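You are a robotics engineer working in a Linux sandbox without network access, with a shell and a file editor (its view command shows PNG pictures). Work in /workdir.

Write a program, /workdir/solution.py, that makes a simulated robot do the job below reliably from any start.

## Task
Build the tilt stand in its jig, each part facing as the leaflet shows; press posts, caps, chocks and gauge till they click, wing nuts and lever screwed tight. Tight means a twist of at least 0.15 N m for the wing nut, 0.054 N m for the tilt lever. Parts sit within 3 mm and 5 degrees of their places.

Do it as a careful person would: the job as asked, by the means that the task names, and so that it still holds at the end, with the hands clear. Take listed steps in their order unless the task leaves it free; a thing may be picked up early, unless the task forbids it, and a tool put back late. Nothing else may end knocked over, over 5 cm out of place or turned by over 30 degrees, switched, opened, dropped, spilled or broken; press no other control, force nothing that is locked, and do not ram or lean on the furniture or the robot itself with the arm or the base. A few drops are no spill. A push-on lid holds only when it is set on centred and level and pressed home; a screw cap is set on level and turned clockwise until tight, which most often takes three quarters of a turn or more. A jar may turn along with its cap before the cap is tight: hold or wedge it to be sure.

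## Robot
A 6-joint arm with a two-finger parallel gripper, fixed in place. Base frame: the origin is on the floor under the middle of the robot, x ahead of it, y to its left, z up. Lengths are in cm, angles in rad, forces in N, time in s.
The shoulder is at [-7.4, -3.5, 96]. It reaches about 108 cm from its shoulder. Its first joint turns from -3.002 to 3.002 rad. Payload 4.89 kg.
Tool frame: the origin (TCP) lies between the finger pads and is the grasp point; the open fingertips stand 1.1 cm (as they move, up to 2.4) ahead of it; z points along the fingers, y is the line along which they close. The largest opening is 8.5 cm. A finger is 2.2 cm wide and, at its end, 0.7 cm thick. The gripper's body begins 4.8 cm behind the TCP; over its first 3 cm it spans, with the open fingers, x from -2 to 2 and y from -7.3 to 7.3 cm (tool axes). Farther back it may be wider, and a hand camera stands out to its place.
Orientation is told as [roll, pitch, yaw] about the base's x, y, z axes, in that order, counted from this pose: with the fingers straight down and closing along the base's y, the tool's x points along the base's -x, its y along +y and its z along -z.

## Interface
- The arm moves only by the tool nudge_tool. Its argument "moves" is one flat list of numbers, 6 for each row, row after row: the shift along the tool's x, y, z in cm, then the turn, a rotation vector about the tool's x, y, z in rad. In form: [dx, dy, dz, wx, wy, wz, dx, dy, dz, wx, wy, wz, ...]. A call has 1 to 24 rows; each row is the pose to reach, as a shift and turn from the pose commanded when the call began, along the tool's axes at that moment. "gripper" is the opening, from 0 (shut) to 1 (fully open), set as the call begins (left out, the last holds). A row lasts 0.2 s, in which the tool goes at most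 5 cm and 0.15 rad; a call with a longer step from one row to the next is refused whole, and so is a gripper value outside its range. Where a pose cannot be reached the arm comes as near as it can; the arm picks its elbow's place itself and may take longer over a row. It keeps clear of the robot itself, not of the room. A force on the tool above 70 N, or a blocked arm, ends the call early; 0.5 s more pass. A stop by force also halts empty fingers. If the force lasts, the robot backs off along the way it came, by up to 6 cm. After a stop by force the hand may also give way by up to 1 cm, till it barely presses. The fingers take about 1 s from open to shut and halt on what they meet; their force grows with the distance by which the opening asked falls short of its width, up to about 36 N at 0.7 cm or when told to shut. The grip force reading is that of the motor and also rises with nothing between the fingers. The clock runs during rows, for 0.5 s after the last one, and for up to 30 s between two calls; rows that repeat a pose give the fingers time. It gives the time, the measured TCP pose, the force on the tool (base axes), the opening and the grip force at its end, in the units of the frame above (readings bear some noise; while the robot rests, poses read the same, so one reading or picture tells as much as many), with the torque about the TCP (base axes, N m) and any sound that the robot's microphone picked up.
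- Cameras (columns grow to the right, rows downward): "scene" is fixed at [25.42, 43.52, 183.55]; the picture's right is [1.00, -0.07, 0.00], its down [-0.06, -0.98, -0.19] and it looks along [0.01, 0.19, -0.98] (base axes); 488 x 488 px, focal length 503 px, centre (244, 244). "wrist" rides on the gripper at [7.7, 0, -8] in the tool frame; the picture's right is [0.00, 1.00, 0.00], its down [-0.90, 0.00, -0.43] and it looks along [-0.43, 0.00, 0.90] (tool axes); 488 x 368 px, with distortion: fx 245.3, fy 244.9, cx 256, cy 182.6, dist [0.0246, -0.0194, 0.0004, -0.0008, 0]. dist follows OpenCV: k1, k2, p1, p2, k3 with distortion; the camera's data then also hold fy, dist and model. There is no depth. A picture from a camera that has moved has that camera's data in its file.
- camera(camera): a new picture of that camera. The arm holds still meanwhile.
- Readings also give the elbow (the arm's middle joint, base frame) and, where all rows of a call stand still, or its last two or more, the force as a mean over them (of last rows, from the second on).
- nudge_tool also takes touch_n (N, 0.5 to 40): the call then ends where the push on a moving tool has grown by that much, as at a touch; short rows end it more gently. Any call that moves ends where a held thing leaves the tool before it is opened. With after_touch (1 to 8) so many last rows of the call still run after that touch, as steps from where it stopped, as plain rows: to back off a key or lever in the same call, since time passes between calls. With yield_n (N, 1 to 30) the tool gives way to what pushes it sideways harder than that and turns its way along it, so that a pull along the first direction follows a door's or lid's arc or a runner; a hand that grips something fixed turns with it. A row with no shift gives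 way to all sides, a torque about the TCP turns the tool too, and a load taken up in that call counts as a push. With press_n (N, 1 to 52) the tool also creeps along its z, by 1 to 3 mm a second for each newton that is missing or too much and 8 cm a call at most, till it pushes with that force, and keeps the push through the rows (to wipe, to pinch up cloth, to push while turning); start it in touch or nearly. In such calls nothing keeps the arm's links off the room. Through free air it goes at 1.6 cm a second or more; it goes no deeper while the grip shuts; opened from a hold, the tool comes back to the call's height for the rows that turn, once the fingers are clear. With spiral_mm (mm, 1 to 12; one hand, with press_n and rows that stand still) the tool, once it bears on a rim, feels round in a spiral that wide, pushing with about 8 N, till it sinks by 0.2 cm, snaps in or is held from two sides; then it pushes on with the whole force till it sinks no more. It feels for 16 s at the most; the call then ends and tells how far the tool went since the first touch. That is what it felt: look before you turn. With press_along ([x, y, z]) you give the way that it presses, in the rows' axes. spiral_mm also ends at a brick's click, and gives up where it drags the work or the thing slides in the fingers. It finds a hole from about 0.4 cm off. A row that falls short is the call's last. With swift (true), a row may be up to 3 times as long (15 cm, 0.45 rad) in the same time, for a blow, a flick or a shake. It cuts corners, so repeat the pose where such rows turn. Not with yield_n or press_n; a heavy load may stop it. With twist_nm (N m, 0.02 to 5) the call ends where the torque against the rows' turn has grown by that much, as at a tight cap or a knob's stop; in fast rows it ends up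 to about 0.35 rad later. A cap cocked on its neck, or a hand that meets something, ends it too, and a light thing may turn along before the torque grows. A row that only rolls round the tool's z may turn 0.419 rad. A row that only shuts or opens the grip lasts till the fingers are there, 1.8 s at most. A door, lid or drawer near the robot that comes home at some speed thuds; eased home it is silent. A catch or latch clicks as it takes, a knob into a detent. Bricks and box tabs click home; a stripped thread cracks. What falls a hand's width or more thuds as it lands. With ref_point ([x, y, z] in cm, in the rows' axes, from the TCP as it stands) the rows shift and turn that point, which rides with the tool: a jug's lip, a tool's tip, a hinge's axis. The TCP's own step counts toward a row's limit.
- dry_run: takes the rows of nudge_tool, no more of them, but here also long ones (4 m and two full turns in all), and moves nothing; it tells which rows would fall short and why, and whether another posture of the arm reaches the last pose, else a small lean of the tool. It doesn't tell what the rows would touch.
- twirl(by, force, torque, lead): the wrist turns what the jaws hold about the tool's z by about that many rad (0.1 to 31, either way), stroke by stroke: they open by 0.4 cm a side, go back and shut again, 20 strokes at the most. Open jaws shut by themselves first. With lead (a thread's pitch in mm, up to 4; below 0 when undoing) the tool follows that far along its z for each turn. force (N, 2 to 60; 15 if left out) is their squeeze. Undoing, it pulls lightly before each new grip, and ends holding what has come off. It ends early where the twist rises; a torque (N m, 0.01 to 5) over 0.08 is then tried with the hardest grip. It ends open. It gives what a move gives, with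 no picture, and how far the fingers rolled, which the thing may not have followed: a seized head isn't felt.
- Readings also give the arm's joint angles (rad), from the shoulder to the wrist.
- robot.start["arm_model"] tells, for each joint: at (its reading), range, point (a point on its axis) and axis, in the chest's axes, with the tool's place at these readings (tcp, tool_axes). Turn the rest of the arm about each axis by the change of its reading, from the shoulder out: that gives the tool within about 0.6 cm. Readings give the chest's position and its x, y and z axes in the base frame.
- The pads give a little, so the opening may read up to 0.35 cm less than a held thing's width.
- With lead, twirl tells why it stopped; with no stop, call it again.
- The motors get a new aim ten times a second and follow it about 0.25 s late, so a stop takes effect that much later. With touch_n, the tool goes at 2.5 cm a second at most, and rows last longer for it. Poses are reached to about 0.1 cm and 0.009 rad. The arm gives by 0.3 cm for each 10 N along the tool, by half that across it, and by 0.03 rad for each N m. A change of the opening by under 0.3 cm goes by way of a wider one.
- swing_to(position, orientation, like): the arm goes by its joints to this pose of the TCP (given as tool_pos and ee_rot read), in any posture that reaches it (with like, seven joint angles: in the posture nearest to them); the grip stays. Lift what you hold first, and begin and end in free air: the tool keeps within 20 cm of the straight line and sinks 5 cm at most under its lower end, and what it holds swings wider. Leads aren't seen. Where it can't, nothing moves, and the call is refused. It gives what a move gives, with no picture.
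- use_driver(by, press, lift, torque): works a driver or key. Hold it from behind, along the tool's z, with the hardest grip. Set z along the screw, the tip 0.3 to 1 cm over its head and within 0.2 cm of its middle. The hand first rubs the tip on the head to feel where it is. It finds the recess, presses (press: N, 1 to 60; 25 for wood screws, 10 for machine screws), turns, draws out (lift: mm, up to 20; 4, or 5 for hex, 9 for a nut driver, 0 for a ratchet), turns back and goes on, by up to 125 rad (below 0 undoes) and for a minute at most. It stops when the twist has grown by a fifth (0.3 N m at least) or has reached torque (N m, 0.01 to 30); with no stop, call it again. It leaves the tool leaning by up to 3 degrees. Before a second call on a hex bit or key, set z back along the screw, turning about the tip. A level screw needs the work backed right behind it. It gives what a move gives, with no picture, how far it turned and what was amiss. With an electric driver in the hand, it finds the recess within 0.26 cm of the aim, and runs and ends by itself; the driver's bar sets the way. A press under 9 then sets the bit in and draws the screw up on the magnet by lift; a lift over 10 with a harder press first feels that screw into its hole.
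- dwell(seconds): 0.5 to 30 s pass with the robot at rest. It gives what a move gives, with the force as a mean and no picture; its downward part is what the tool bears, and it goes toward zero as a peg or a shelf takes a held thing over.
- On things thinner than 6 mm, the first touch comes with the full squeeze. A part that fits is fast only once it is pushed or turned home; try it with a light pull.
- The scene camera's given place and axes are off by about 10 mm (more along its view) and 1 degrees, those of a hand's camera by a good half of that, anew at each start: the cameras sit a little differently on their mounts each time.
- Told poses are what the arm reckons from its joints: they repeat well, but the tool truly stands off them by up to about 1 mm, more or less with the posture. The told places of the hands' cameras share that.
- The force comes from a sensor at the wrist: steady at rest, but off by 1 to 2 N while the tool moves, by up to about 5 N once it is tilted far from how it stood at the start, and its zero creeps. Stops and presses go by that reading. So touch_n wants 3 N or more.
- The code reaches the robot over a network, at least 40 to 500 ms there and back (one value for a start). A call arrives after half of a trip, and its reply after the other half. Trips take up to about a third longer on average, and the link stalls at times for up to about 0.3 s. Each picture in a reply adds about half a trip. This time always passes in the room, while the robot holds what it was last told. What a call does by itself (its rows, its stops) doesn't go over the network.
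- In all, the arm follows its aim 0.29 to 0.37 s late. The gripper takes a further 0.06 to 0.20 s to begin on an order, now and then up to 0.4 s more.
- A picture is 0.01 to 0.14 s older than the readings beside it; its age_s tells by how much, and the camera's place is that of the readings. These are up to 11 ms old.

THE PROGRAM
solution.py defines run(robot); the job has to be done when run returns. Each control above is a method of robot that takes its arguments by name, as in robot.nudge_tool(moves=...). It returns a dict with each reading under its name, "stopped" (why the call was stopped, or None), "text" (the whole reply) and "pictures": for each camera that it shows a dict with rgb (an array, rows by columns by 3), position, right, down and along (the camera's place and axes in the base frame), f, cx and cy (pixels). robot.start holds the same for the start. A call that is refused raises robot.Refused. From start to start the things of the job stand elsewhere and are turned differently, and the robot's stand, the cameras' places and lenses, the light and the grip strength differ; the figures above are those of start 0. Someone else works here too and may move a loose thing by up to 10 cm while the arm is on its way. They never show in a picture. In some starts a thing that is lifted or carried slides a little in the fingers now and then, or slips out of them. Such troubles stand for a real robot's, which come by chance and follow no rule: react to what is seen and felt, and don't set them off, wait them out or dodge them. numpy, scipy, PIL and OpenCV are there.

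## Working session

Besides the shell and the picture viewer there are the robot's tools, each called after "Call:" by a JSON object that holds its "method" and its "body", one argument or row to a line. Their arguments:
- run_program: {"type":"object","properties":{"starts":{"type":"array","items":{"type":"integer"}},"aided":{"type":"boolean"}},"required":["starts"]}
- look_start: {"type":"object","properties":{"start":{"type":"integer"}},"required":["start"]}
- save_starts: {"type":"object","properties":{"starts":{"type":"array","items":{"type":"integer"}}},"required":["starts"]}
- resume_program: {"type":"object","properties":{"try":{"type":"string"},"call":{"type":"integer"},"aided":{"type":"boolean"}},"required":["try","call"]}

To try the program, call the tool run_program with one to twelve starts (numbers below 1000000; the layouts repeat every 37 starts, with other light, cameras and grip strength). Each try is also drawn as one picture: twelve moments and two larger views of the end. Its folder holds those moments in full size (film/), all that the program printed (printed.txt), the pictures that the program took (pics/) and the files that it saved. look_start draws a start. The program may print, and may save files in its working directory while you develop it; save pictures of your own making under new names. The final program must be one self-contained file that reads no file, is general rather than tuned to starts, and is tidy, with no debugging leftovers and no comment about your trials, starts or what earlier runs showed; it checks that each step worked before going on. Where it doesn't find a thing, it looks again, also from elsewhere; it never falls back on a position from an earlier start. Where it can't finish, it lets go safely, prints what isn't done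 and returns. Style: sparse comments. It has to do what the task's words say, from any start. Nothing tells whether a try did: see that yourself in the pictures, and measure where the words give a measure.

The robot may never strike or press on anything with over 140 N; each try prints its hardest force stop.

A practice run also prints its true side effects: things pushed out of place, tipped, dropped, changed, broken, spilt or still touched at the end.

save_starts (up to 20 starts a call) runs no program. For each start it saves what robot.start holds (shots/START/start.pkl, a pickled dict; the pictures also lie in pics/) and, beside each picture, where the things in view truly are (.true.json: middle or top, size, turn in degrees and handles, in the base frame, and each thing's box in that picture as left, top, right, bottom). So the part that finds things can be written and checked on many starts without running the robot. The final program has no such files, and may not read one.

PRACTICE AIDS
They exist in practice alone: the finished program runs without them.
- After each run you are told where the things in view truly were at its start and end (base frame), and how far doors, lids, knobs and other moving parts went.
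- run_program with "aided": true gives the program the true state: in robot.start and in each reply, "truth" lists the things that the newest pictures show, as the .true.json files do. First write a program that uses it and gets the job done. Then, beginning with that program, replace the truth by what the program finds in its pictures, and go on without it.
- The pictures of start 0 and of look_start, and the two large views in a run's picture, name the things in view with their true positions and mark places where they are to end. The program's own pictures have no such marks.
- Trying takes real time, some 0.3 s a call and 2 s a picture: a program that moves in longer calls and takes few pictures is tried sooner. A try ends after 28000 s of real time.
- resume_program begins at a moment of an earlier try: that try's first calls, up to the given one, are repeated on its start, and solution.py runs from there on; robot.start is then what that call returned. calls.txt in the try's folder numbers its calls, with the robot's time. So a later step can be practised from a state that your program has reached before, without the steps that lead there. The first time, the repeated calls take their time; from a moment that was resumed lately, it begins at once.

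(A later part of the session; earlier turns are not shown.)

```bash
cd /workdir && cat src/d_arm.py src/g_bench.py src/x_dev.py src/y_dev.py src/y_inj.py src/y_res.py
```

```text
# ---------------------------------------------------------------- arm

class Kinematics:
    """Closed-form inverse kinematics for the elbow-up posture, sized from the robot's own arm model."""

    def __init__(self, start):
        model = start['arm_model']
        point = np.array(model['point']) + start['chest position']
        axis = np.array(model['axis'])
        tcp = np.array(model['tcp']) + start['chest position']
        side = axis[1]
        flat = point - np.outer(point @ side, side)
        wrist = point[5] + axis[5] * ((point[6] - point[5]) @ axis[5])
        self.origin = np.r_[point[0, :2], point[1, 2]]
        self.upper, self.fore = norm(flat[3] - flat[1]), norm(flat[4] - flat[3])
        self.link = abs((wrist - point[4]) @ axis[5])
        self.offset = (wrist - self.origin) @ side
        self.hand = norm(tcp - wrist)
        self.limits = np.array(model['range'])[[0, 1, 3, 4, 5, 6]]
        self.heading = 0.0

    def reframe(self, D):
        self.origin, self.heading = apply(inv(D), self.origin), self.heading + yaw_of(D)

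    def frame(self, p, z):
        """Joints 1 to 5 for a tool at p pointing along z, the tool's axes at zero roll, and the reach to spare."""
        w = p - self.hand * z - self.origin
        q1 = np.arctan2(w[1], w[0]) - np.arcsin(min(1.0, self.offset / max(norm(w[:2]), 1e-6)))
        out, side, _ = rz(q1).T
        link = unit(cross(z, side))
        r, h = (w - self.link * link) @ out, (w - self.link * link)[2]
        a, b = self.upper, self.fore
        q3 = np.arccos(np.clip((r * r + h * h - a * a - b * b) / (2 * a * b), -1, 1))
        q2 = np.arctan2(r, h) - np.arctan2(b * np.sin(q3), a + b * np.cos(q3))
        q4 = q2 + q3 + np.arctan2(link[2], link @ out)
        q5 = np.arccos(np.clip(z @ side, -1, 1))
        return np.array([wrap(q1 + self.heading), q2, q3, q4, q5]), np.array([-link, cross(link, z), z]).T, a + b - np.hypot(r, h)

    def links(self, T):
        """Points along the wrist and the forearm."""
        q, R, _ = self.frame(T[:3, 3], T[:3, 2])
        out, side, _ = rz(q[0] - self.heading).T
        wrist = T[:3, 3] - self.hand * T[:3, 2]
        knuckle = wrist + self.link * R[:, 0]
        end = knuckle - self.offset * side
        elbow = self.origin + self.upper * (np.sin(q[1]) * out + np.cos(q[1]) * EZ)
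        return np.array([wrist + 5 * T[:3, 2], wrist - 2 * T[:3, 2], knuckle, knuckle + 2 * R[:, 0], (knuckle + end) / 2, end,
                         (3 * end + elbow) / 4, (end + elbow) / 2])

    def solve(self, T):
        q, R, spare = self.frame(T[:3, 3], T[:3, 2])
        return np.r_[q, np.arctan2(T[:3, 0] @ R[:, 1], T[:3, 0] @ R[:, 0])], spare

    def roll(self, T):
        return self.solve(T)[0][5]

    def with_roll(self, p, z, roll):
        return pose(p, self.frame(p, z)[1] @ rz(roll))

    def reaches(self, T, spare=1.0, margin=0.06):
        q, left = self.solve(T)
        others = [0, 1, 3, 4, 5]
        within = (q > self.limits[:, 0] + margin) & (q < self.limits[:, 1] - margin)
        return left > spare and within[others].all() and q[2] < 2.6 and 0.45 < q[4] < PI - 0.45

    def path(self, start, goal, step=4.0, turn=0.13):
        """A straight line on which the last joint turns evenly, so that it never runs into its stop."""
        r0, r1 = self.roll(start), self.roll(goal)
        lean = rotvec(turn_to(start[:3, 2], goal[:3, 2]))
        count = max(1, int(np.ceil(norm(goal[:3, 3] - start[:3, 3]) / step)))
        while True:
            poses = [self.with_roll(start[:3, 3] * (1 - t) + goal[:3, 3] * t, rot(lean * t) @ start[:3, 2], r0 + (r1 - r0) * t)
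                     for t in np.arange(1, count + 1) / count]
            widest = max(norm(rotvec(inv(a) @ b)) for a, b in zip([start] + poses, poses))
            if widest <= turn:
                return poses
            count = max(count + 1, int(count * widest / turn))


class Arm:
    """The robot's controls in terms of poses. aim is the pose last commanded, T the one measured."""

    def __init__(self, robot):
        self.robot = robot
        self.kin = Kinematics(robot.start)
        self.frame = HERE
        self.clicks = 0
        self.note(robot.start)
        self.aim = self.T

    def reframe(self, D):
        self.frame = self.frame @ D
        self.T, self.aim = inv(D) @ self.T, inv(D) @ self.aim
        self.kin.reframe(D)

    def note(self, reply):
        self.T = inv(self.frame) @ pose(reply['tool_pos'], Rotation.from_euler('xyz', reply['ee_rot']).as_matrix() @ DOWN)
        self.force = np.array(reply.get('mean force', reply['force']), float) @ self.frame[:3, :3]
        self.torque = np.array(reply['torque'], float) @ self.frame[:3, :3]
        self.opening = reply['opening']
        self.stopped = bool(reply['stopped']) or 'out of reach' in reply['text']
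        heard = ' '.join(line for line in reply['text'].splitlines() if line.startswith('heard'))
        self.clicks += 'snap' in heard or 'click' in heard

    def rows(self, poses, jaw=None, **options):
        """Runs through the poses; tells whether it got to the last."""
        if jaw is not None:
            options['gripper'] = float(np.clip(jaw / 8.5, 0, 1))
        for i in range(0, len(poses), 24):
            back = inv(self.aim)
            self.note(self.robot.nudge_tool(moves=[float(x) for T in poses[i:i + 24] for x in untwist(back @ T)], **options))
            self.aim = self.T if self.stopped or 'press_n' in options else poses[i:i + 24][-1]
            if self.stopped:
                return False
        return True

    def move(self, *goals, step=4.0, hold=0, fast=False, **options):
        poses, start = [], self.aim
        for goal in goals:
            poses += self.kin.path(start, goal, 8.0, 0.3) if fast else self.kin.path(start, goal, step)
            start = goal
            poses += [goal] * fast
        return self.rows(poses + [start] * hold, **options, **({'swift': True} if fast else {}))

    def settle(self, goal, within=0.025):
        """In free air, brings the measured pose onto the goal."""
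        for _ in range(4):
            error = untwist(inv(self.T) @ goal)
            if norm(error[:3]) + 3 * norm(error[3:]) < within:
                break
            self.aim = self.T
            self.move(goal, step=1.5, hold=1)
        self.aim = self.T

    def press(self, force, rows=5, **options):
        self.rows([self.aim] * rows, press_n=force, press_along=[float(v) for v in -self.aim[2, :3]], **options)

    def grip(self, opening):
        self.rows([self.aim], jaw=opening)

    def wait(self, seconds=0.5):
        self.note(self.robot.dwell(seconds=seconds))

    def view(self, camera='wrist'):
        view = View(self.robot.camera(camera=camera)['pictures'][camera], self.frame)
        view.tool, view.opening = self.T, self.opening
        return view


# ---------------------------------------------------------------- what lies where

class Part:
    def __init__(self, kind):
        self.kind, self.shape = kind, SHAPES[kind]
        self.T = None
        self.held = self.fitted = False
        self.setbacks = self.moves = 0
        self.failed_grips = []

    @property
    def centre(self):
        return apply(self.T, self.shape.centre)


def greyness(view):
    """How much each pixel looks like steel or black plastic with a sharp edge near by, between 0 and 1."""
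    red, yellow, light = cv2.split(view.tone - view.tint)
    warm = red + yellow
    usual = cv2.medianBlur(np.clip(128 + 50 * light, 0, 255).astype(np.uint8), 41).astype(np.float32) / 50 - 2.56
    grey = np.maximum(np.exp(-((warm - 0.45) / 0.22) ** 2), np.clip(3 * (abs(light - usual) - 0.4), 0, 1))
    gy, gx = np.gradient(cv2.merge([1.5 * warm, light]), axis=(0, 1))
    sharp = cv2.dilate((gx ** 2 + gy ** 2).sum(2), np.ones((7, 7), np.uint8))
    return grey * sharp / (sharp + 0.08 ** 2)


class Bench:
    """The jig, the leaflet and the parts, as last seen."""

    CELL = 0.25

    def __init__(self):
        self.base = HERE
        self.leaflet = pose((0, 24, TABLE), rot(EX * LEAFLET_LEAN))
        self.parts = [Part(kind) for kind in KIT]
        self.suspects = []
        # the kind of part being fitted and its place, where one that is lost may have stayed
        self.site = None
        self.grid = np.stack(np.meshgrid(np.arange(-52, 52, self.CELL), np.arange(-18.5, 32, self.CELL), [0]), -1)[:, :, 0]

    def things(self, *without):
        return ([(TABLE_TOP, HERE), (BOARD, HERE), (BASE, self.base), (HOLDERS, HERE), (LEAFLET, self.leaflet), (WALLS, HERE)]
                + [(p.shape, p.T) for p in self.parts if p.T is not None and not p.held and p not in without])

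    def missing(self):
        return [p for p in self.parts if p.T is None]

    def loose(self, kind=None):
        return [p for p in self.parts if kind in (p.kind, None) and p.T is not None and not p.held and not p.fitted]

    def in_the_way(self, part):
        """Whether the part lies on the platform, or any of it over the base."""
        if part.T is None or part.kind == 'platform':
            return False
        over_base = (abs(apply(part.T, part.shape.hull)[:, :2]) < BASE.hi[:2]).all(1).any()
        return over_base or BASE_TOP <= self.surface(part.centre)[2] < part.centre[2]

    def surface(self, points):
        """The points brought down onto the table, the board, the base or the platform's deck."""
        height = ground(points[..., 0], points[..., 1])
        platform = self.parts[0]
        if platform.T is not None and not platform.held:
            deck = apply(inv(platform.T), points) * (1, 1, 0) + EZ * DECK
            height = np.where(platform.shape.solids[0].depth(deck) < 0.01, apply(platform.T, deck)[..., 2], height)
        return points * (1, 1, 0) + np.multiply.outer(height, EZ)

    def find_leaflet(self, views):
        across = np.arange(-20, 21, 2.0)
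        sheet = np.array([(x, y, 0) for x in across for y in (0.5, 2, 4, 7)] + [(x, y, 0) for x in (-20.5, 20.5) for y in range(1, 14)])
        beside = np.array([(x, -1.2, 0) for x in across] + [(x, y, 0) for x in (-22, 22) for y in range(1, 14)])
        shifts = np.stack(np.meshgrid(np.arange(-14, 14.1), np.arange(18, 34, 0.7), [TABLE]), -1).reshape(-1, 1, 3)
        whites = []
        for view in views:
            red, yellow, light = cv2.split(view.tone - view.tint)
            whites.append(cv2.GaussianBlur(((abs(red + yellow - 0.48) < 0.2) & (light > -0.2) & view.free).astype(np.float32), (0, 0), 2))
        best = (-np.inf, None)
        for yaw in np.arange(-0.28, 0.29, 0.04):
            R = rz(yaw) @ rot(EX * LEAFLET_LEAN)
            score = sum(sign * sample(white, view.pixel(points @ R.T + shifts), cv2.BORDER_CONSTANT).mean(1)
                        for view, white in zip(views, whites) for sign, points in ((1, sheet), (-1, beside)))
            if score.max() > best[0]:
                best = (score.max(), pose(shifts[score.argmax(), 0], R))
        self.leaflet = best[1]

    def votes(self, views, layers, height, blur, kind=None):
        """A map of the bench: how far the views agree that something of the layer stands there."""
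        total, count = 0, 0
        known = [([s for s in shape.solids if s.tag not in ('table', 'board', 'base', 'plate')], T) for shape, T in self.things() if shape is not WALLS]
        sheet = [(LEAFLET.solids, shifted(self.leaflet, (x, -1, 0))) for x in (-1.5, 1.5)]
        same_hue = [(p.shape.solids, p.T) for p in self.parts if p.T is not None and (p.kind == kind or {p.kind, kind} == {'upright', 'gauge'})]
        shadows = [(p.shape.solids[:1], shifted(p.T, (x, -0.3, -p.T[2, 3] - 0.5))) for p in self.loose('platform') for x in (-0.5, 0.5)]
        decks = [(p.shape.solids[:1], p.T) for p in self.parts[:1] if p.T is not None and not p.held]
        floor = self.surface(self.grid)
        points, on_deck = floor + EZ * height, floor[..., 2] > BASE_TOP
        for view, layer in zip(views, layers):
            unexplained = ~view.cover(known, 2) | bool(kind) & (layer > 0.8) & ~view.cover(same_hue, 4)
            free = view.free & unexplained & ~view.cover(sheet, 2) & view.cover([(TABLE_TOP.solids, HERE)], 1)
            uv, weight = view.pixel(points), np.minimum(1, (30 / np.linalg.norm(points - view.eye, axis=2)) ** 3)
            for usable, where in ((free & ~view.cover(decks + shadows, 2), ~on_deck), (free & ~ndimage.binary_dilation(~view.cover(decks), iterations=3), on_deck)):
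                total = total + where * weight * sample((layer * usable).astype(np.float32), uv, cv2.BORDER_CONSTANT)
                count = count + where * weight * sample(usable.astype(np.float32), uv, cv2.BORDER_CONSTANT)
        return cv2.GaussianBlur(total / (count + 0.6), (0, 0), blur / self.CELL)

    def peaks(self, votes, least, apart):
        rows, cols = np.nonzero((votes == ndimage.maximum_filter(votes, int(2 * apart / self.CELL) + 1)) & (votes > least))
        order = np.argsort(-votes[rows, cols])
        return self.surface(self.grid[rows[order], cols[order]])

    def viewing(self, views, point, most=4):
        """The nearest views that show a point."""
        def shows(view):
            uv = view.pixel(point + np.vstack([np.eye(3), -np.eye(3)]))
            return view.sees(uv, 6).sum() >= 5 and not any(
                shape.entry(apply(inv(T), view.eye), apply(inv(T), point[None] + EZ))[0] < 1 for shape, T in self.things()[:5])
        return sorted(filter(shows, views), key=lambda v: norm(v.eye - point))[:most]

    def identify(self, spot, kinds, views, count=6):
        """The kind of part that fits best at a spot on the bench: (merit, share of edges seen, pose, kind)."""
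        results = [(-np.inf, 0, None, None)]
        for kind in kinds:
            tall = SHAPES[kind].radius > 2.5
            centre = spot + EZ * (2.0 if tall else 0.9)
            near = self.viewing(views, centre)
            if len(near) > 1:
                results.append((*locate(kind, centre, near, self.things(), count, 8 if tall else 6), kind))
        value, share, T, kind = max(results, key=lambda r: r[0])
        if 0.4 < share < 0.68 and value > 10:
            centre = apply(T, SHAPES[kind].centre)
            results.append((*locate(kind, centre, self.viewing(views, centre, 5) or near, self.things(), 2 * count), kind))
        return max(results, key=lambda r: r[0])

    def claim(self, kind, T):
        centre = apply(T, SHAPES[kind].centre)
        if all(norm(p.centre - centre) > 0.6 for p in self.parts if p.T is not None and not p.held):
            next(p for p in self.missing() if p.kind == kind).T = T

    def lacks(self, kind):
        return any(p.kind == kind for p in self.missing())

    def search_by_colour(self, kind, views):
        size = SHAPES[kind].radius
        for height in (2.2, 7.0) if kind == 'platform' else (0.8, 2.8):
            votes = self.votes(views, [v.colour(kind) for v in views], height, size / 4, kind)
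            for spot in self.peaks(votes, 0.12, size)[:3]:
                value, share, T, _ = self.identify(spot + EZ * (height > 2.5) * (height - 1), [kind], views)
                if share > 0.4 and value > 0:
                    return self.claim(kind, T)

    def search(self, views):
        """Looks in the views for every part whose place is not known."""
        if self.site and self.lacks(self.site[0]):
            value, share, T, kind = self.identify(self.site[1], self.site[:1], views)
            if share > 0.6 and value > 25:
                self.claim(kind, T)
        for kind in [p.kind for p in self.missing() if p.kind in HUES]:
            self.search_by_colour(kind, views)
        for kind, homes in HOMES.items():
            for home in homes:
                shape = SHAPES[kind]
                near = self.viewing(views, home + shape.centre)
                if len(near) > 1 and self.lacks(kind) and not any(norm(T[:3, 3] - home) < 1 for _, T in self.things()):
                    T = refine(shape, pose(home), near, (), FLAT * (0.1, 0.1, 10, 1, 1, 0.01), (2, 2, 1.5))
                    if np.divide(*evidence(shape, T, near, self.things())) > 0.5:
                        self.claim(kind, T)
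        if all(p.kind in HUES for p in self.missing()):
            return
        layers = [greyness(v) * (1 - 0.8 * seams(v, [(BOARD, HERE)])) for v in views]
        for spot in self.peaks(self.votes(views, layers, 0.6, 0.6), 0.12, 1.5)[:20]:
            kinds = {p.kind for p in self.missing()} - set(HUES)
            known = [(p, 0.2 if p.fitted and p.kind in HUES else 0.9) for p in self.parts if p.T is not None]
            if not kinds or any(p.shape.depth(apply(inv(p.T), spot + EZ * 0.6)) < margin for p, margin in known):
                continue
            value, share, T, kind = self.identify(spot, sorted(kinds), views)
            say('spot', spot[:2], kind, round(max(value, -99)), round(share, 2), level=2) #dbg
            if share > 0.6 and value > 30:
                self.claim(kind, T)
            elif value > 5 and all(norm(spot - other) > 3 for _, other in self.suspects):
                self.suspects.append((value, spot))

    def review(self, views, *without):
        """Forgets the loose parts that are no longer where they were, and looks for the missing ones."""
        for part in self.loose():
            if part not in without:
                near, others = self.viewing(views, part.centre), self.things(part)
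                found, due = evidence(part.shape, refine(part.shape, part.T, near, others, FREE / 8, (3, 2)), near, others)
                if len(near) > 1 and due > 40 and found < 0.38 * due:
                    say('gone', part.kind, part.centre, found, due) #dbg
                    part.T = None
        if self.missing():
            self.search(views)


import pickle,time,json,traceback
LOG=[]; NOTES=[]; SPY=[]
class Spy:
    def __init__(s,r): s.r=r; s.start=r.start; s.Refused=r.Refused; s.last=r.start; LOG.append(('start',r.start)); s.tag=''; s.n=0; SPY.append(s); s.t0=time.time()
    def __getattr__(s,name):
        def f(**kw):
            o=getattr(s.r,name)(**kw); s.n+=1
            if name=='camera': LOG.append(('cam:'+s.tag,dict(o,_last=s.last,_n=s.n,_state=state())))
            else:
                LOG.append((name,dict(o,_kw=kw,_n=s.n)))
                if 'tool_pos' in o: s.last=o
                ex=[l for l in o['text'].split('\n') if not l.startswith(KNOWN)]
                if ex: say('   >',' | '.join(ex)[:200],level=2)
            return o
        return f
JOB=[]
def state():
    j=JOB[0]; h=j.hold
    return dict(frame=j.arm.frame,lens=dict(j.lens.__dict__),leaflet=j.bench.leaflet,parts=[(p.T,p.held,p.fitted) for p in j.bench.parts],
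        slots=[j.bench.parts.index(s.part) if s.part else None for s in j.slots],
        hold=h and (j.bench.parts.index(h.part),h.G,h.width,h.opening,h.goal,h.release))
def restore(j,s):
    j.arm.reframe(inv(j.arm.frame)@s['frame']); j.lens.__dict__=dict(s['lens']); j.bench.leaflet=s['leaflet']
    for p,q in zip(j.bench.parts,s['parts']): p.T,p.held,p.fitted=q
    for p,q in zip(j.slots,s['slots']): p.part=None if q is None else j.bench.parts[q]
    j.hold=None
    if s['hold']:
        i,G,w,o,g,r=s['hold']; j.hold=Hold(j.bench.parts[i],G,w,o); j.hold.goal,j.hold.release=g,r
def fmt(x):
    if isinstance(x,np.ndarray): return '['+' '.join(fmt(v) for v in x)+']'
    return f'{x:.3f}'.rstrip('0').rstrip('.') if isinstance(x,(float,np.floating)) else str(x)
def say(*a,level=1):
    s=SPY[0]; line=f"{s.n} t{s.last['clock']:.0f} "+' '.join(map(fmt,a)); NOTES.append(line)
    if level<=0: print(line[:90])
def save_log():
    open('notes.txt','w').write('\n'.join(NOTES)+'\n'); pickle.dump(LOG,open('log.pkl','wb'))
def jig_from_truth(T):
    b=[t for t in T if t['name']=='stand base']
    if b: return pose(np.r_[b[0]['centre'][:2],75.8],rz(np.radians(b[0]['yaw'])))
    ps=[t for t in T if t['name']=='rest post']; R=rz(np.radians(ps[0]['yaw']))
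    p=min(ps,key=lambda t:(R.T@t['centre'])[0]); o=np.array(p['centre'])-R@[16,-9,0]; o[2]=75.8
    return pose(o,R)
KNOWN=('clock','tool_pos','ee_rot','force','torque','opening','gripper_force','joint angles','elbow','joints allow','chest','mean force')
STARTS={0: [25.42, 43.52, 183.55], 1: [61.1, 7.16, 180.13], 2: [37.68, 33.55, 174.91], 3: [48.16, -10.79, 173.64], 4: [54.16, 0.99, 175.34], 5: [29.54, 29.41, 173.93], 6: [34.71, 23.85, 181.24], 7: [65.46, -1.87, 178.93], 8: [52.13, 7.82, 181.88], 9: [45.47, -0.57, 181.45], 10: [65.34, 10.44, 179.38], 11: [10.59, 45.78, 178.92], 12: [60.97, 5.87, 176.96], 13: [27.67, 41.36, 181.02], 14: [49.04, 31.56, 173.81], 15: [40.52, 29.07, 176.96], 16: [69.29, -3.85, 179.52], 17: [44.28, 24.41, 180.4], 18: [31.37, 51.72, 180.39], 19: [51.24, 29.62, 177.86], 20: [41.59, 13.61, 177.04], 21: [80.59, -29.85, 165.62], 22: [32.9, 19.11, 176.7], 23: [45.48, 44.36, 178.17], 24: [42.67, 18.07, 175.82], 25: [36.21, 21.32, 177.61], 26: [0.79, 44.82, 175.54], 27: [5.46, 30.88, 157.49], 28: [46.36, 13.74, 179.47], 29: [46.44, 21.98, 183.2], 30: [19.19, 28.93, 180.53], 31: [55.08, 46.46, 175.74], 32: [24.85, 36.32, 183.31], 33: [22.41, 9.08, 175.8], 34: [63.12, -26.44, 207.06], 35: [37.96, 27.91, 177.57], 36: [24.23, 23.19, 176.07], 37: [35.31, 46.3, 181.39], 38: [89.6, -24.43, 163.02], 39: [15.86, 15.13, 204.92]}
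def start_no(robot):
    p=robot.start['pictures']['scene']['position']; return next((s for s,q in STARTS.items() if norm(np.subtract(p,q))<0.02),None)
def run(robot):
    robot=Spy(robot); job=Job(robot); JOB.append(job)
    try: job.run()
    except Exception: NOTES.append(traceback.format_exc()); print(NOTES[-1][-400:])
    finally: print('cpu',round(time.process_time()),'real',round(time.time()-robot.t0)); save_log()
def run(robot):
    robot=Spy(robot); job=Job(robot); JOB.append(job)
    rng=np.random.default_rng(int(abs(robot.start['pictures']['scene']['position'][0])*100))
    orig=job.carry; dropped=[]
    odds=dict(upright=0.15,washer=0.2,nut=0.2,post=0.25,platform=0.3,cap=0.25,chock=0.3,gauge=0.5,lever=0.7)
    def carry(tool):
        arm,hold=job.arm,job.hold
        if len(dropped)<5 and hold.part not in dropped and rng.random()<odds[hold.part.kind]:
            poses=[]; arm.aim=start=arm.T
            for g in job.plan.route(arm.T,tool,[arm.opening],hold):
                poses+=arm.kin.path(start,g,1.5 if hold.part.kind=='platform' else 4.0); start=g
            k=int(rng.integers(len(poses)//3,len(poses)))+1
            dropped.append(hold.part)
            if arm.rows(poses[:k]):
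                say('INJECT',hold.part.kind,arm.T[:3,3],level=0)
                arm.rows(poses[k:k+3]+[poses[min(k+2,len(poses)-1)]]*2,jaw=hold.width+1.2)
                arm.move(shifted(arm.T,EZ*4),hold=1)
                arm.grip(0)
            if not job.still_held(): return False
        return orig(tool)
    job.carry=carry
    try: job.run()
    except Exception: NOTES.append(traceback.format_exc()); print(NOTES[-1][-400:])
    finally: print('cpu',round(time.process_time()),'real',round(time.time()-robot.t0)); save_log()

def run(robot):
    import base64,zlib
    st,last,s=pickle.loads(zlib.decompress(base64.b64decode("eJy9V3s8lFkfn+RSEoUS9TKiVJjMGNfFeWpsE6MpYuniMngYGjMaQ+my7Epu86p4qo3uFxWb3VQqyZnu6eKtNlu2N5I2colKKrV5n+eZmaK1at/X5z1/zPM453t+53u+53d+30ey6sabhhSyrcamSDXiJKLYWDQc40pVJehyCRYwfwiFEiYQhS1xptrQbDQlIpEgOFYU50xdZE+nMRysqNZ0R5qtFZVuY0NzcAjURNFgsUiCD+NoK6ryJ1AzQiQOQ//cLRGJl8b30y+KRYVRwkhnqiPNjqEZKY7CWYmDFUEIItGiKKGEyhNGClCCjLUNzc6OQUxmMOwUgeg0e3sn4uHoxCQedg50nC4JxHkKQkXL8Il0Jo1JdDNptgTW1oHGDNQM46NxEiq+zShJlEgoZ8dQRHWyozk5KSG85eTqi+h92FsptkP/tEPZGxiISdVIVTE2RdGkw5TaYoHYFDbC3b1u8ZSX59gyhtc1vF1nIwvo7GL9FfWoVF0uMolTTv/zCypVI/X6LExdfgifxWkoDgVjI6aarrF77mhKR/Y5mV6b0ep9PmRkWH/wbaMgy50Nrl2Tb+jDEqD7qFPAqFAuG7yfc+sZDmODNxNv/B4yI+PDLHwz5InJtbG62ZJqfMKHLRtNaHR2HRvhWZExUal237Mj8QBbUY9Lt/Ljioh/DzkRlfY6SAJLwjv+UoM+Ev0Jh/avoBKHotLhPHFMcIwoHBVgxHVT4UkU2hSGn33tcAzX5upNc89Q897aHBk+47KpgNAGMT/i+jOhzeHYuZ3MD7NwbcS40KiSv0yjPKNTc8pyNqJ4IXnB7rSoVqtHKBv0zCpvmv/VqP7Zkr1gV91Jx3wfXCf1x7op62fWyCM8F7IKE08VsxE9HaMdFQmV6F+vJhsmct8wNX09G1G84JtXiyVyQskSGTegysg0xZkhFsn/xbBVPXlX8AzBE8W7JZWNuB8nc1Y+zB5BdLeyZQ61xKgJG3HpJuPJhz1D5DFl04z7G/54Necq0o/xB3EdXPFNqvKWR33IpAFygZT5wWUy8dmgxa3IfoXOhs9lUt9DGng2VA7D/oeVvR/C9L82NLJ/2DKBZc2GH7NYPU4QFS6/LxnyhkqHSsJiPy1cSnX05Cri6U+WuN53Df7du6bk81mW8fH9G9rxj4Zm58Sk2fe2NEfcKxytqAxbmq09XulxR6P3dTQbe9JBbJik8dEcbem9nY1OFHdbhYPFoDwhVTlGzLElS7/co5i9nA8fo8stS24x9L/vfngEJrmuI932o8vQ5ebHIJ2Qbk88nByYH63P1p6Gr2tHoxMIBv7EbY0MHEflCQSiZVQeVRIvFlJ5oaJ4CVXCR6mEVBZx1BVUUQRhnQodmLhoDv2bJl2+I1xLe0KTQTNN5HuMrPefmqbvcm/CGdiIA5l6i9nIN4fkN7OPaYLluZLy6G+72fDAqFDccgrZ8A/Oxf3t20r6mCY4uYVoeWzQ+Yll4b7x8XzlJXz7CfnSoMNbbk6gSt7T12DhOVuyfTQlsEb+8r8aLDirNM9m1XHE/nrfHuXQH4qCBt7cIxx2Ju4GG79TN78/va/BzkTkExF9ZZkN9iIFRaVTvzhF5Kw6ZCm6ws3/ZMv0pB5lQXbgLyx6zSdqsJGAD1L/Py2arBpqEWJeDIpJxwrjY2ITacFhIjFKi4kXSKJ4YjEvEZNqBYvRMJEwTiKOD5NguXhikkhMqiEMl0NyMQ4lFWMNCcXSMB9sCmcIR5Wjuhbj4zqHSxJjUWKSSoQ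jlpEuHx8qHeKCcblczx68kT8cigQLzWAlz3YL8mXteAzOt1SHvdn1GBw9NuRpmV+Qa2NeiXf6GW9E0Q9nKXDbTTjSq1bfne74yoYzodse0b3s0fN0/+rTnWpuTUtbxK49ZGsHkzpLhRZdPghlwNYBMJyGVFWACuPIbxa1OH5UhATjh/MjiR3yo5T7U8f/WJrBssmZv8D9+LY6uNJvo8pCbi1YaPAobqPNv+DuGsF9rfBF0Giz9HDKq3B4PfJqvVa+J5THXyESxWD8UNxbwngCnhiXhy/sKxBf/Gd5WMPWlo20PzAjAGJrcZRUXRQREYf2x26onN04jU0N74YOC4Njb1YuGON9CFq8zjqzWKVQwUJCfKD0P5lgwxyYTQZLK9nYrILaaliR6ZqDkCFxr+SFLYnrJ+hIjvpagtPMWBUKJansp6159nFQWz99u5+mCPpTEKxSB4Umcy7dn8O/WxE9N6fY1dEWuofCorAqA5C9Znt5tI0UXJvv4rrCJQMsdY+Z8mZeNshvrP991e/fAN5lpHWvpS14/CKIqZmtDm/XRj+8HJQAfVh5tvX7N8DmIfrDEbsVcHTmjeg0qTfYWt2GGea7gyHWmmx3rhdgTPO/d31OLCzaYmnY8fVmwIrZFvwsaS6c9bKG0mzNBSlNudPMfDjAp7utyGje6wo+VZ/19fIU4MzMnv7rnSzgPQHLYq7dAg9YVPeEMqbCVz/9Y0KPijs4v3LeM645A/RcHdJy1wsFamenL0XZoWBS2cHS4py9IDHUgpo33hdm6lGkt0W+4KFqdMEpeq1burH5xuYr+0BY0FmXNf4F0BHqL7iyezu8qLUkO9zPC+4bNiNyRLINvBNgt7I90BhcflneM3tkAfx5X77t6/RUcG6y0fjqjTtAdsm/9jygesDG8iN+8DdtaObWU5NozYAvXjcmP3iyFbY3xF3SWRICzLI08vTGfQeSw2+8nWNkBpvAAX1L60UwZwPnUf3siTB/e4TpKF8RqDj15lxFZC4omqPrnmr9PTArv+iZUe8Fu20lAitja7C+OEHtcEqXm8FPNVcsUzOB+aVldica9oGdfqunbvDfDLTPcFqv3UCgeem0wBOVALr5vGoz058EZfT9Kt0BQeBB26SY8vX7oeXiX05wt+6DASXzzyRUG0LNY8mNKRs8ocu7TT9GUFhQs22sQ1tbCHQZ2j5jwS4p5O0t2nw0OhdC0wfa6nP8QET+3skjZQz41Cih9FdfczLd46UaApQXIej3vsirFX5jkpV1YOA6gVuS+jGdKZ714KnW8HW+bc3wB9I8HT7UF0U/UOKuk576Dn5R/VGL5YklZPkfiGqJj9/mV3hp6xoZGXfUhg1TJwpP+ydEgLS9poGp2UxE5R7qNWc8G6RlF214j+O+K8p9f3sNFwTlqbVue2+OLPQalX9iWQS8FRgswyRcuOxpG5OIB/jHPDTbX31GAjnVjIy0AeX8NXOHx1s85qXg2rFJVQg0ustPOVUTAsZlMyx0dpnKZjvcmeE5agYoDTgV34HjduS88aIDEXw+xsLHNzwbdOUWqG2pDoHuSMPZJTNEYK/HGW4rjuMFrqhek9r6ZRzTB+aI7n3pfheP6R9Zoj+xPAFSPU9OOH8NBaFLlqXV7TVFotQzJ266mADavjaouoHjGvLGUi5CIVx4MnLU3dGx4LVLQ+nznSgsrPzl+f5aIdCjU64/wXGWWgZX3YraBoXjqPzGNGbBL7BJf/WChZKnQKaaaE2F00Hj9vy5nW8QWSnDiY/3w/RbI1ACJ5E8wwrYk+Cso4+dJz+2ROxXcAQnVcZA1rjOkznBDLh6tvUTwhaTTUa92nPI7IvS8nNnvaTermdISzu40dSYWTivBC66ZXRn+PTJ4CjK0w77VhehnXy4qWheCfBPMv6NwJ3mr/tRf6gz/DnUXGL9oxVSvufmuQORE6HPhEeR0047g7Lv1aoIjnzKs9FRHpxB4bh/9p6cMx718KpX7MJN+LU9dO/w9tA1Y0CXCT/c1YwlO+ivvRjvB+ypIdkEzu7S1JKSdCPQUb0xYN3KSbKlWZqJHL4adGnTTZI6UsHorti3BEds7AX1U1Vfdr0/x3HVy5Z7DbcTwKGcqsg6PLYzXcQLEhjDkPHcxNxlpkjdvh4DvB862B0Gt3DcQ3THwcceM2GM++5jZbpjEPcEnV8i3GfCb4qfVKi7mgDX7nMHCI4vtrU6O4jfDko+zoIhD0rHP4Cdp9ca8wta4KGG7sUhTRbwmFndke7zprLbkoLOyIIW4K9ruZbAVdap54ZrsKB5alm0Vrk+ku0y9ln7fWfAv/LVWekqV+iBZm0lOEZeE+x+wxwcjsXLr3QRMUfkrdKeOtEQfr+veEL6BXOYVKumv0nbBvH38w48bmYIiu0rXxG4BUd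djZqtzMA7jugrA82JsnGv6/J0LpiDjZ7ndwqszWB5UMoLArfD2M2p0OHQoJx1lsM9MmZiZ1jWrS1dFcVJCeFjyy2BS87lta1adkiMxPn+w01dbockU8jP2MZxU+LTjEYAGNKjGqw+UZZX/f6lSbklrMugX2k2HAGTV7PIeCb7vjlQFLh9UDjeQ/TmYh31IBaGX9iU1AxT3l3M1K1/67ZsZ+2eFC0GQj1YXY73AxT3GwLXpJZ49/oRCzCmc7HRcT9NWdLdJ02nsUnQzzhrfdt1fdhkP4zUO6W5VJp5NmBQfGbVt//01mE8BVXP24e7m1SDwNt3q9p358GiG+Y7XVlM2ZvMdfxS82pI331kz17bpyA98n6a/qEUaBI1dZejwwSEgvx8LePRRkBh9VSxxuSA8h3B2TXv2kFHhXD+dI2yQeHY7aT77/rDbeCn+yojb9bcAcZu+YHst8aAdSuznvp6qMwAC9DD++F4S2ktgSveZbOFe5ACni2ac6fi3jSZ02+tD6btM4QGCf9OvjBLD9Iqusna06pnWpbeOWlQzlrmGjG6zq8dCP/4odvrRSW8PPd+muNiX2CW6P0wLt1UZskKZiAvKsGGrRHHCJxPza7Myat9QUO5K8dt2BjkFFybHGgQAF2fvUwbVjcXzs4tPP0O5xj8w2+FunQK8kUc8XvNJYji/z3GCUTyDyGcpQpHg6POGcn90FCpKl8kCMe48WkY7T98BXWm")))
    robot=Spy(robot); robot.start=dict(st,truth=robot.start.get('truth',[])); LOG[0]=('start',robot.start); robot.last=last
    job=Job(robot); JOB.append(job); restore(job,s); job.arm.note(last); job.arm.aim=job.arm.T; job.board_height=job.arm.frame[2,3]
    try:
        for slot in [s for s in job.slots if s.part is None][:1]: job.fit(slot); say('DONE',slot.name,level=0)
    except Exception: NOTES.append(traceback.format_exc()); print(NOTES[-1][-400:])
    finally: print('cpu',round(time.process_time()),'real',round(time.time()-robot.t0)); save_log()
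```

```bash
cd /workdir && cat tmp/dev.py tmp/ed.py tmp/n.sh tmp/t_plan.py tmp/mk_res.py tmp/trk.py; nproc
```

```text
import sys,pickle,glob,json,time
sys.path.insert(0,'/workdir/tmp')
from mont import mont
for f in sorted(glob.glob('/workdir/src/[a-w]_*.py')): exec(compile(open(f).read(),f,'exec'))
np.set_printoptions(precision=3,suppress=True,linewidth=170)
def load_log(run):
    L=pickle.load(open(glob.glob(f'/workdir/runs/{run}*/log.pkl')[0],'rb'))
    return [(t[4:],o) for t,o in L if t.startswith('cam:')],L
def overlay(view,items,centre=None,r=50,size=440,gamma=0.7,flip=True):
    if centre is None: x0,y0,w,h=0,0,view.w,view.h
    else:
        c=view.pixel(np.array(centre,float)); x0,y0,w,h=int(c[0])-r,int(c[1])-r,2*r,2*r
    k=size/w
    M=np.array([[k,0,-(x0-0.5)*k-0.5],[0,k,-(y0-0.5)*k-0.5]])
    im=cv2.warpAffine((255*(view.img[...,::-1]/255.)**gamma).astype(np.uint8),M,(size,int(h*k)),flags=cv2.INTER_CUBIC)
    for it in items:
        e=Edges(view,it[0],it[1],0,others=it[2] if len(it)>2 else ())
        for q,o in zip(e.uv,e.outline):
            q=M@np.r_[q,1]; cv2.circle(im,(int(q[0]*16),int(q[1]*16)),14,(0,255,0) if o else (255,255,0),-1,cv2.LINE_AA,4)
    return im[::-1,::-1].copy() if flip else im
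def tool_of(o): return pose(o['tool_pos'],Rotation.from_euler('xyz',o['ee_rot']).as_matrix()@DOWN)
def jig_from_truth(T):
    b=[t for t in T if t['name']=='stand base']
    if b: return pose(np.r_[b[0]['centre'][:2],75.8],rz(np.radians(b[0]['yaw'])))
    ps=[t for t in T if t['name']=='rest post']; R=rz(np.radians(ps[0]['yaw']))
    p=min(ps,key=lambda t:(R.T@t['centre'])[0]); o=np.array(p['centre'])-R@[16,-9,0]; o[2]=75.8
    return pose(o,R)
def wview(o,J):
    v=View(o['pictures']['wrist'],J); v.tool=inv(J)@tool_of(o['_last']); v.opening=o['_last']['opening']; return v
def calibrated(r):
    C,L=load_log(r); st=L[0][1]; v=View(st['pictures']['scene'])
    sc,J=spot_board([v],[v.eye+v.T[:3,2]*d for d in range(80,141,4)],np.arange(0,2*PI,PI/45),36)
    V=[wview(o,J) for t,o in C if t=='survey']; lens=Lens()
    for v in V: v.hide_hand(20)
    sc2,D0=spot_board(V,[EZ*z for z in np.arange(-8,8.1,0.7)],np.arange(-0.1,0.11,0.02),7)
    D,f=lens.calibrate(V,D0); J=level(J@D); lens.offset=level(D)[:3,:3].T@lens.offset
    E=inv(jig_from_truth(st['truth']))@J
    print(r,round(sc2,2),untwist(inv(D0)@D)[:3],untwist(E),round(f,2),lens.shift,round(lens.zoom,4),'slack',lens.slacks.std(0)*[1,1,1,1e3,1e3,1e3])
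    out=[]
    for t,o in C:
        if 'wrist' in o['pictures']: v=wview(o,J); lens.place(v); v.hide_hand(); v.tag=t; out.append(v)
    return J,lens,out,C,L
def truth_list(L,J):
    seen={}
    for _,o in L:
        for t in o.get('truth',[]):
            c=apply(inv(J),t['centre']); n=t['name'].split()[-1]
            if n in SHAPES and not any(k==n and norm(c-d)<1 for k,d,_ in seen.values()): seen[len(seen)]=(n,c,t.get('tilt',0))
    return list(seen.values())
def compare(b,tr):
    out=[]
    for n,c,tl in tr:
        P=[p for p in b.parts if p.kind==n and p.T is not None and norm(p.centre-c)<2]
        if not P: out.append(f"MISS {n}{c.round(1)}t{tl} sus{min([norm((s-c)[:2]) for s in b.suspects]+[99]):.1f}"); continue
        p=P[0]; t=min((abs(np.degrees(np.arccos(np.clip((p.T[:3,:3]@R)[2,2],-1,1)))-tl) for R in LOOKALIKE[n]))
        if norm(p.centre-c)>0.3 or t>6: out.append(f"{n} d{norm(p.centre-c):.2f} dt{t:.0f}")
    out+=[f"FALSE {p.kind}{p.centre.round(1)}" for p in b.parts if p.T is not None and not any(n==p.kind and norm(p.centre-c)<2 for n,c,_ in tr)]
    return out
class Replay:
    class Refused(Exception): pass
    def __init__(s,run):
        s.L=pickle.load(open(glob.glob(f'/workdir/runs/{run}/log.pkl')[0],'rb')); s.start=s.L[0][1]; s.i=1
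    def __getattr__(s,name):
        def f(**kw):
            t,o=s.L[s.i]; s.i+=1
            assert (name=='camera')==t.startswith('cam:'),(name,t,s.i)
            return o
        return f
import os
def surveyed(run,fresh=False):
    R=Replay(run); f=f'/workdir/tmp/cal_{run}.pkl'; e=Eyes(R)
    if fresh or not os.path.exists(f):
        e.find_jig(); pickle.dump((e.arm.frame,e.lens.__dict__,e.bench.leaflet),open(f,'wb'))
    else:
        J,e.lens.__dict__,e.bench.leaflet=pickle.load(open(f,'rb')); e.arm.reframe(J)
    V=[]
    for t,o in R.L:
        if t.startswith('cam:') and 'wrist' in o['pictures']:
            v=wview(o,e.arm.frame); e.lens.place(v,e.lens.slacks[len(V)] if len(V)<len(e.lens.slacks) else np.zeros(6)); v.hide_hand(); v.tag=t[4:]; v.n=o['_n']; V.append(v)
    return e,V,R.L
RUNS=['012_start%d'%s for s in (2,4,7,8,14,18,19,20,23,26,29,32)]
_x=open('/workdir/src/x_dev.py').read(); exec(_x[_x.index('def restore'):_x.index('def say')])
def show(*a,level=1):
    if level<2: print('   ',*map(fmt,a))
def at_call(L,n):
    o=next(o for t,o in L if t.startswith('cam') and o['_n']==n)
    class R:
        start=L[0][1]
        def camera(s,**k): return o
    j=Job(R()); restore(j,o['_state']); j.arm.note(o['_last']); j.truth=o.get('truth',[]); return j
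def log(run): return pickle.load(open(glob.glob(f'/workdir/runs/{run}/log.pkl')[0],'rb'))
def face_data(*names):
    out=[]
    for nm in names:
        for d in pickle.load(open(f'/workdir/tmp/face_{nm}.pkl','rb')):
            V=[]
            for img,T,f,c,dist,free,tint in d['pics']:
                v=View(dict(rgb=img,right=T[:3,0],down=T[:3,1],along=T[:3,2],position=T[:3,3],f=f[0],fy=f[1],cx=c[0]+.5,cy=c[1]+.5,dist=dist)); v.free=free; v.tint=tint; V.append(v)
            d['V']=V; d['others']=[(SHAPES[k] if k in SHAPES else globals()[k],T) for k,T in d['others']]; out.append(d)
    return out
def shot_job(s):
    st=pickle.load(open(f'/workdir/shots/{s}/start.pkl','rb')); tr=json.load(open(glob.glob(f'/workdir/shots/{s}/pics/*scene.true.json')[0]))
    tr=tr if isinstance(tr,list) else tr['things']
    class R: start=st
    j=Job(R()); J=jig_from_truth(tr); j.arm.reframe(J); j.truth=tr; return j,J
def sub(f,a,b):
    s=open('/workdir/src/'+f).read(); assert a in s,(f,a); open('/workdir/src/'+f,'w').write(s.replace(a,b))
def between(f,a,b,new):
    s=open('/workdir/src/'+f).read(); i=s.index(a); j=s.index(b,i) if b else len(s); open('/workdir/src/'+f,'w').write(s[:i]+new+s[j:])
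#!/bin/bash
# n.sh run [from] [to]
grep -v -e "spot \[" -e "> stopped in row .*: the force on the tool changed" /workdir/runs/$1/notes.txt | sed 's/; the commanded pose.*//; s/| stopped in row.*//' | awk -v a=${2:-0} -v b=${3:-99999} '$1>=a && $1<=b' | cut -c1-${W:-150}
exec(open('/workdir/tmp/dev.py').read())
def desc(p,hold): return hold and ' '.join(map(fmt,('w',hold.width,hold.opening,'val',hold.value,'slants',slant(p.T@hold.G),slant(hold.goal@hold.G),'to tilt',tilt_of(hold.goal),'y',hold.G[:3,1],'tip',apply(hold.G,EZ*reach_of_tips(hold.width)),hold.shallow)))
for run,n in (('015_start0',260),('015_start31',287),('015_start15',296),('015_start8',212),('015_start0',229)):
    L=log(run); ns=[o['_n'] for t,o in L if t.startswith('cam') and o['_n']>n]
    j=at_call(L,ns[0]); p=[p for p in j.bench.loose('nut')][0]
    t=time.time(); hold=j.plan.for_righting(p)
    print(run,desc(p,hold),round(time.time()-t,1))
# mk_res.py run call nslots -> src/y_res.py with embedded state
import sys,pickle,base64,zlib
run,n,k=sys.argv[1],int(sys.argv[2]),int(sys.argv[3])
L=pickle.load(open(f'/workdir/runs/{run}/log.pkl','rb'))
o=next(o for t,o in L if t.startswith('cam') and o['_n']==n)
st={a:b for a,b in L[0][1].items() if a not in('pictures','truth')}
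last={a:b for a,b in o['_last'].items() if a not in('pictures','truth')}
blob=base64.b64encode(zlib.compress(pickle.dumps((st,last,o['_state'])))).decode()
open('/workdir/src/y_res.py','w').write(f'''
def run(robot):
    import base64,zlib
    st,last,s=pickle.loads(zlib.decompress(base64.b64decode("{blob}")))
    robot=Spy(robot); robot.start=dict(st,truth=robot.start.get('truth',[])); LOG[0]=('start',robot.start); robot.last=last
    job=Job(robot); JOB.append(job); restore(job,s); job.arm.note(last); job.arm.aim=job.arm.T; job.board_height=job.arm.frame[2,3]
    try:
        for slot in [s for s in job.slots if s.part is None][:{k}]: job.fit(slot); say('DONE',slot.name,level=0)
    except Exception: NOTES.append(traceback.format_exc()); print(NOTES[-1][-400:])
    finally: print('cpu',round(time.process_time()),'real',round(time.time()-robot.t0)); save_log()
''')
exec(open('/workdir/tmp/dev.py').read())
run,kind,a,b=sys.argv[1],sys.argv[2],int(sys.argv[3]),int(sys.argv[4])
L=log(run); J=[o for t,o in L if t.startswith('cam')][-1]['_state']['frame']
for t,o in L[1:]:
    if a<=o['_n']<=b:
        r=o if 'tool_pos' in o else o['_last']; T=inv(J)@tool_of(r)
        xs=[x for x in o.get('truth',[]) if kind in x['name']]
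        xs.sort(key=lambda x:norm(apply(inv(J),x['centre'])-T[:3,3]))
        kw={k:v for k,v in o.get('_kw',{}).items() if k!='moves'}
        print(o['_n'],t[:5],f"t{r['clock']:.0f}",T[:3,3].round(2),'op',r['opening'],'gf',r['gripper_force'],'F',(np.array(r['force'])@J[:3,:3]).round(1),*( (apply(inv(T),apply(inv(J),xs[0]['centre'])).round(2),xs[0].get('tilt')) if xs else ()),kw,(o.get('stopped') or '')[:40])
2
```

```bash
cd /workdir && W=170 tmp/n.sh 023_start114 425 470; python3 tmp/trk.py 023_start114 cap 440 458
```

```text
425 t843 INJECT cap [-9.363 -6.941 11.973]
429 t850 LOST cap 0 [-5.658 -5.725 15.903]
442 t872 inspect cap 80 0.69 5.831 [-8.628 -6.651 1.56] 0.022
442 t872 plan True 1.38 2.58 3.58 value -2.108 slant 0.022 0.006 G [0 1.3 3.008] to [8.808 0.021 6.442] 0.006
444 t878 last look [0.022 -0.057 -0.005 -0 0 0.002] 12 22
452 t890 grip cap 1.38 1.41 -0.012 -0.016 [-0.042 -0.325 -0.48]
454 t898    > heard: pop
455 t903    > heard: snap
456 t903 feel 5 0.36 [0.006 -0.006 -0.002 -0 -0.001 0.004]
456 t903 host [0.001 0.033 -0.002 -0 0 -0] 28 109
456 t903 SHIFTED
459 t914 feel 10 0.66 [-0.013 0.002 0.01 -0 -0 0.002]
461 t918 set down 1.021 [0.212 -0.212 0.1]
440 cam: t868 [-24.42  -9.48  10.07] op 8.51 gf 0.1 F [-0.  -0.  -0.4] [-4.5   5.94  3.99] 0 {} 
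441 nudge t872 [-21.09  -9.96  10.06] op 8.51 gf 0.0 F [ 0.4  0.5 -0.7] [-0.26 -0.04  8.76] 0 {'swift': True, 'gripper': 1.0} 
442 cam: t872 [-21.09  -9.96  10.06] op 8.51 gf 0.0 F [ 0.4  0.5 -0.7] [-0.26 -0.04  8.76] 0 {} 
443 nudge t878 [-23.84  -8.8    7.38] op 2.55 gf 0.0 F [-0.   0.6 -0.4] [1.32 0.06 5.84] 0 {'swift': True, 'gripper': 0.3035294117647059} 
444 cam: t878 [-23.84  -8.8    7.38] op 2.55 gf 0.0 F [-0.   0.6 -0.4] [1.32 0.06 5.84] 0 {} 
445 nudge t879 [-23.73  -8.82   6.88] op 2.55 gf 0.0 F [-0.6  0.7  0.1] [1.22 0.01 5.34] 0 {} 
446 nudge t882 [-23.83  -8.8    3.89] op 2.55 gf 0.0 F [-0.1  0.4 -0.5] [ 1.33 -0.02  2.35] 0 {'touch_n': 5} 
447 nudge t883 [-23.72  -8.69   3.92] op 2.55 gf 0.1 F [-0.4  0.3 -0.4] [1.19 0.05 2.38] 0 {} 
448 nudge t884 [-23.83  -8.68   3.8 ] op 2.55 gf 0.1 F [ 0.2 -0.1 -0.5] [1.29 0.09 2.26] 0 {} 
449 nudge t886 [-23.8   -8.78   3.9 ] op 2.55 gf 0.2 F [ 0.1  0.2 -0.4] [1.3  0.   2.36] 0 {} 
450 nudge t887 [-23.81  -8.67   3.9 ] op 2.55 gf 0.1 F [-0.3 -0.6 -0.5] [1.28 0.1  2.36] 0 {} 
451 nudge t889 [-23.81  -8.67   3.91] op 1.41 gf 4.8 F [ 0.1 -0.4 -0.5] [1.22 0.01 2.37] 0 {'gripper': 0.1388235294117647} 
452 nudge t890 [-23.81  -8.67   3.91] op 1.41 gf 26.0 F [-0.4 -0.1 -0.5] [1.22 0.01 2.37] 0 {'gripper': 0.0} 
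453 nudge t892 [-23.75  -8.69   6.37] op 1.41 gf 25.7 F [-0.3  0.4 -0.7] [1.31 0.01 2.33] 0 {'touch_n': 15} 
454 nudge t898 [-13.53  -6.11  13.61] op 1.41 gf 25.6 F [-14.4  -9.    7.3] [1.34 0.05 2.35] 2 {} 
455 nudge t903 [-5.25 -3.75 11.52] op 1.41 gf 25.6 F [-10.7   0.8   7.4] [ 1.31 -0.04  2.38] 2 {} 
456 cam: t903 [-5.25 -3.75 11.52] op 1.41 gf 25.6 F [-10.7   0.8   7.4] [ 1.31 -0.04  2.38] 2 {} 
457 nudge t910 [-15.89  -6.72  12.42] op 1.44 gf 26.7 F [ 0.2  0.3 -0.4] [0.88 0.01 3.26] 41 {} 
458 nudge t914 [-23.61  -8.79   5.51] op 1.44 gf 27.1 F [-0.1  0.1 -0.3] [ 0.79 -0.05  3.26] 41 {} 
```

```bash
cd /workdir && W=190 tmp/n.sh 023_start114 740 830; grep -n "def gap" -A22 src/*.py; grep -n "def in_reach" -A10 src/*.py
```

```text
749 t1412 grip gauge 3.78 3.81 0.005 0.084 [-0.117 0.287 -0.59]
752 t1415 feel 51 0.72 [0.006 0.029 -0.025 -0.009 -0.004 -0.003]
754 t1420 set down -0.013 [0.508 0.335 0.1]
762 t1430 inspect gauge 77 0.77 15 [-29.938 14.084 0.987] 1.571
762 t1430 plan False 3.78 4.98 4.98 value -13.532 slant 0 0 G [0 -1.761 1.45] to [-30.562 12.642 0.99] 1.571
764 t1436 last look [0.005 0.001 -0.039 0.001 -0.008 -0] 85 97
773 t1451 grip gauge 3.78 3.81 0.003 -0.034 [0.175 0.517 -0.05]
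776 t1454 feel 53 0.74 [0.011 -0.001 -0.008 -0.004 -0.007 -0]
778 t1458 set down 0.056 [0.44 0.408 0.2]
786 t1469 inspect gauge 87 0.82 15 [-29.95 14.029 0.987] 1.571
786 t1469 plan False 3.78 4.98 4.98 value -15.532 slant 0 0 G [0 -1.761 1.45] to [-30.575 12.647 0.99] 1.571
788 t1475 last look [-0.031 0.017 -0.049 0.002 -0.004 -0.001] 86 96
796 t1487 grip gauge 3.78 3.81 -0.045 0.052 [0.27 0.223 -0.57]
798 t1490 INJECT gauge [-30.021 14.033 4.516]
802 t1497 LOST gauge 0 [-30.021 14.047 8.466]
815 t1517 inspect gauge 77 0.79 15 [-29.99 13.698 0.945] 1.599
815 t1517 plan False 3.78 4.98 4.98 value -17.532 slant 0.029 0.029 G [0 -1.761 1.45] to [-30.614 12.665 1.076] 1.599
817 t1520 last look [-0.03 0.042 0.015 0.01 0.003 -0.001] 77 97
825 t1533 grip gauge 3.78 3.81 -0.038 -0.019 [0.346 -0.02 -0.68]
828 t1536 feel 57 0.78 [0.027 0.048 -0.003 0.01 -0.004 -0.001]
src/f_fit.py:49:def gap(shape, T, others, least=3.0):
src/f_fit.py-50-    """The least distance between a shape and the others, negative where they overlap."""
src/f_fit.py-51-    c = apply(T, shape.centre)
src/f_fit.py-52-    for other, To in others:
src/f_fit.py-53-        if norm(c - apply(To, other.centre)) < shape.radius + other.radius + least:
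src/f_fit.py-54-            between = inv(To) @ T
src/f_fit.py-55-            for a, b, M in ((shape, other, between), (other, shape, inv(between))):
src/f_fit.py-56-                points = apply(M, a.hull)
src/f_fit.py-57-                points = points[(abs(points - b.centre) < b.hi - b.centre + max(least, 0)).all(1)]
src/f_fit.py-58-                if len(points):
src/f_fit.py-59-                    least = min(least, b.depth(points).min())
src/f_fit.py-60-    return least
src/f_fit.py-61-
src/f_fit.py-62-
src/f_fit.py-63-@functools.lru_cache(None)
src/f_fit.py-64-def attitudes(kind):
src/f_fit.py-65-    """Rotations that cover the ways a part can lie, each look once."""
src/f_fit.py-66-    k = np.arange(130) + 0.5
src/f_fit.py-67-    z = 1 - k / 65
src/f_fit.py-68-    ups = np.vstack([EZ, EX, EY, -EZ, -EX, -EY, np.c_[np.cos(2.4 * k), np.sin(2.4 * k), 0 * k] * np.sqrt(1 - z * z)[:, None] + np.outer(z, EZ)])
src/f_fit.py-69-    if kind in ROUND:
src/f_fit.py-70-        ups = np.c_[np.hypot(ups[:, 0], ups[:, 1]), 0 * ups[:, 0], ups[:, 2]]
src/f_fit.py-71-    kept = []
src/f_fit.py:15:def in_reach(shape, T, others):
src/f_fit.py-16-    c = apply(T, shape.centre)
src/f_fit.py-17-    return [(s, To) for s, To in others if norm(apply(To, s.centre) - c) < s.radius + shape.radius + 12]
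src/f_fit.py-18-
src/f_fit.py-19-
src/f_fit.py-20-def refine(shape, T, views, others, sigma=FREE, reaches=(5, 4, 3, 2, 1.5, 1.5), axes=np.eye(3), colour=None, pivot=None):
src/f_fit.py-21-    """Fits a pose to the edges in the views, or to the outline of a colour.
src/f_fit.py-22-
src/f_fit.py-23-    sigma tells how far the pose may stray from T along the axes, and about them at the pivot.
src/f_fit.py-24-    """
src/f_fit.py-25-    x, pivot = np.zeros(6), shape.centre if pivot is None else pivot
```

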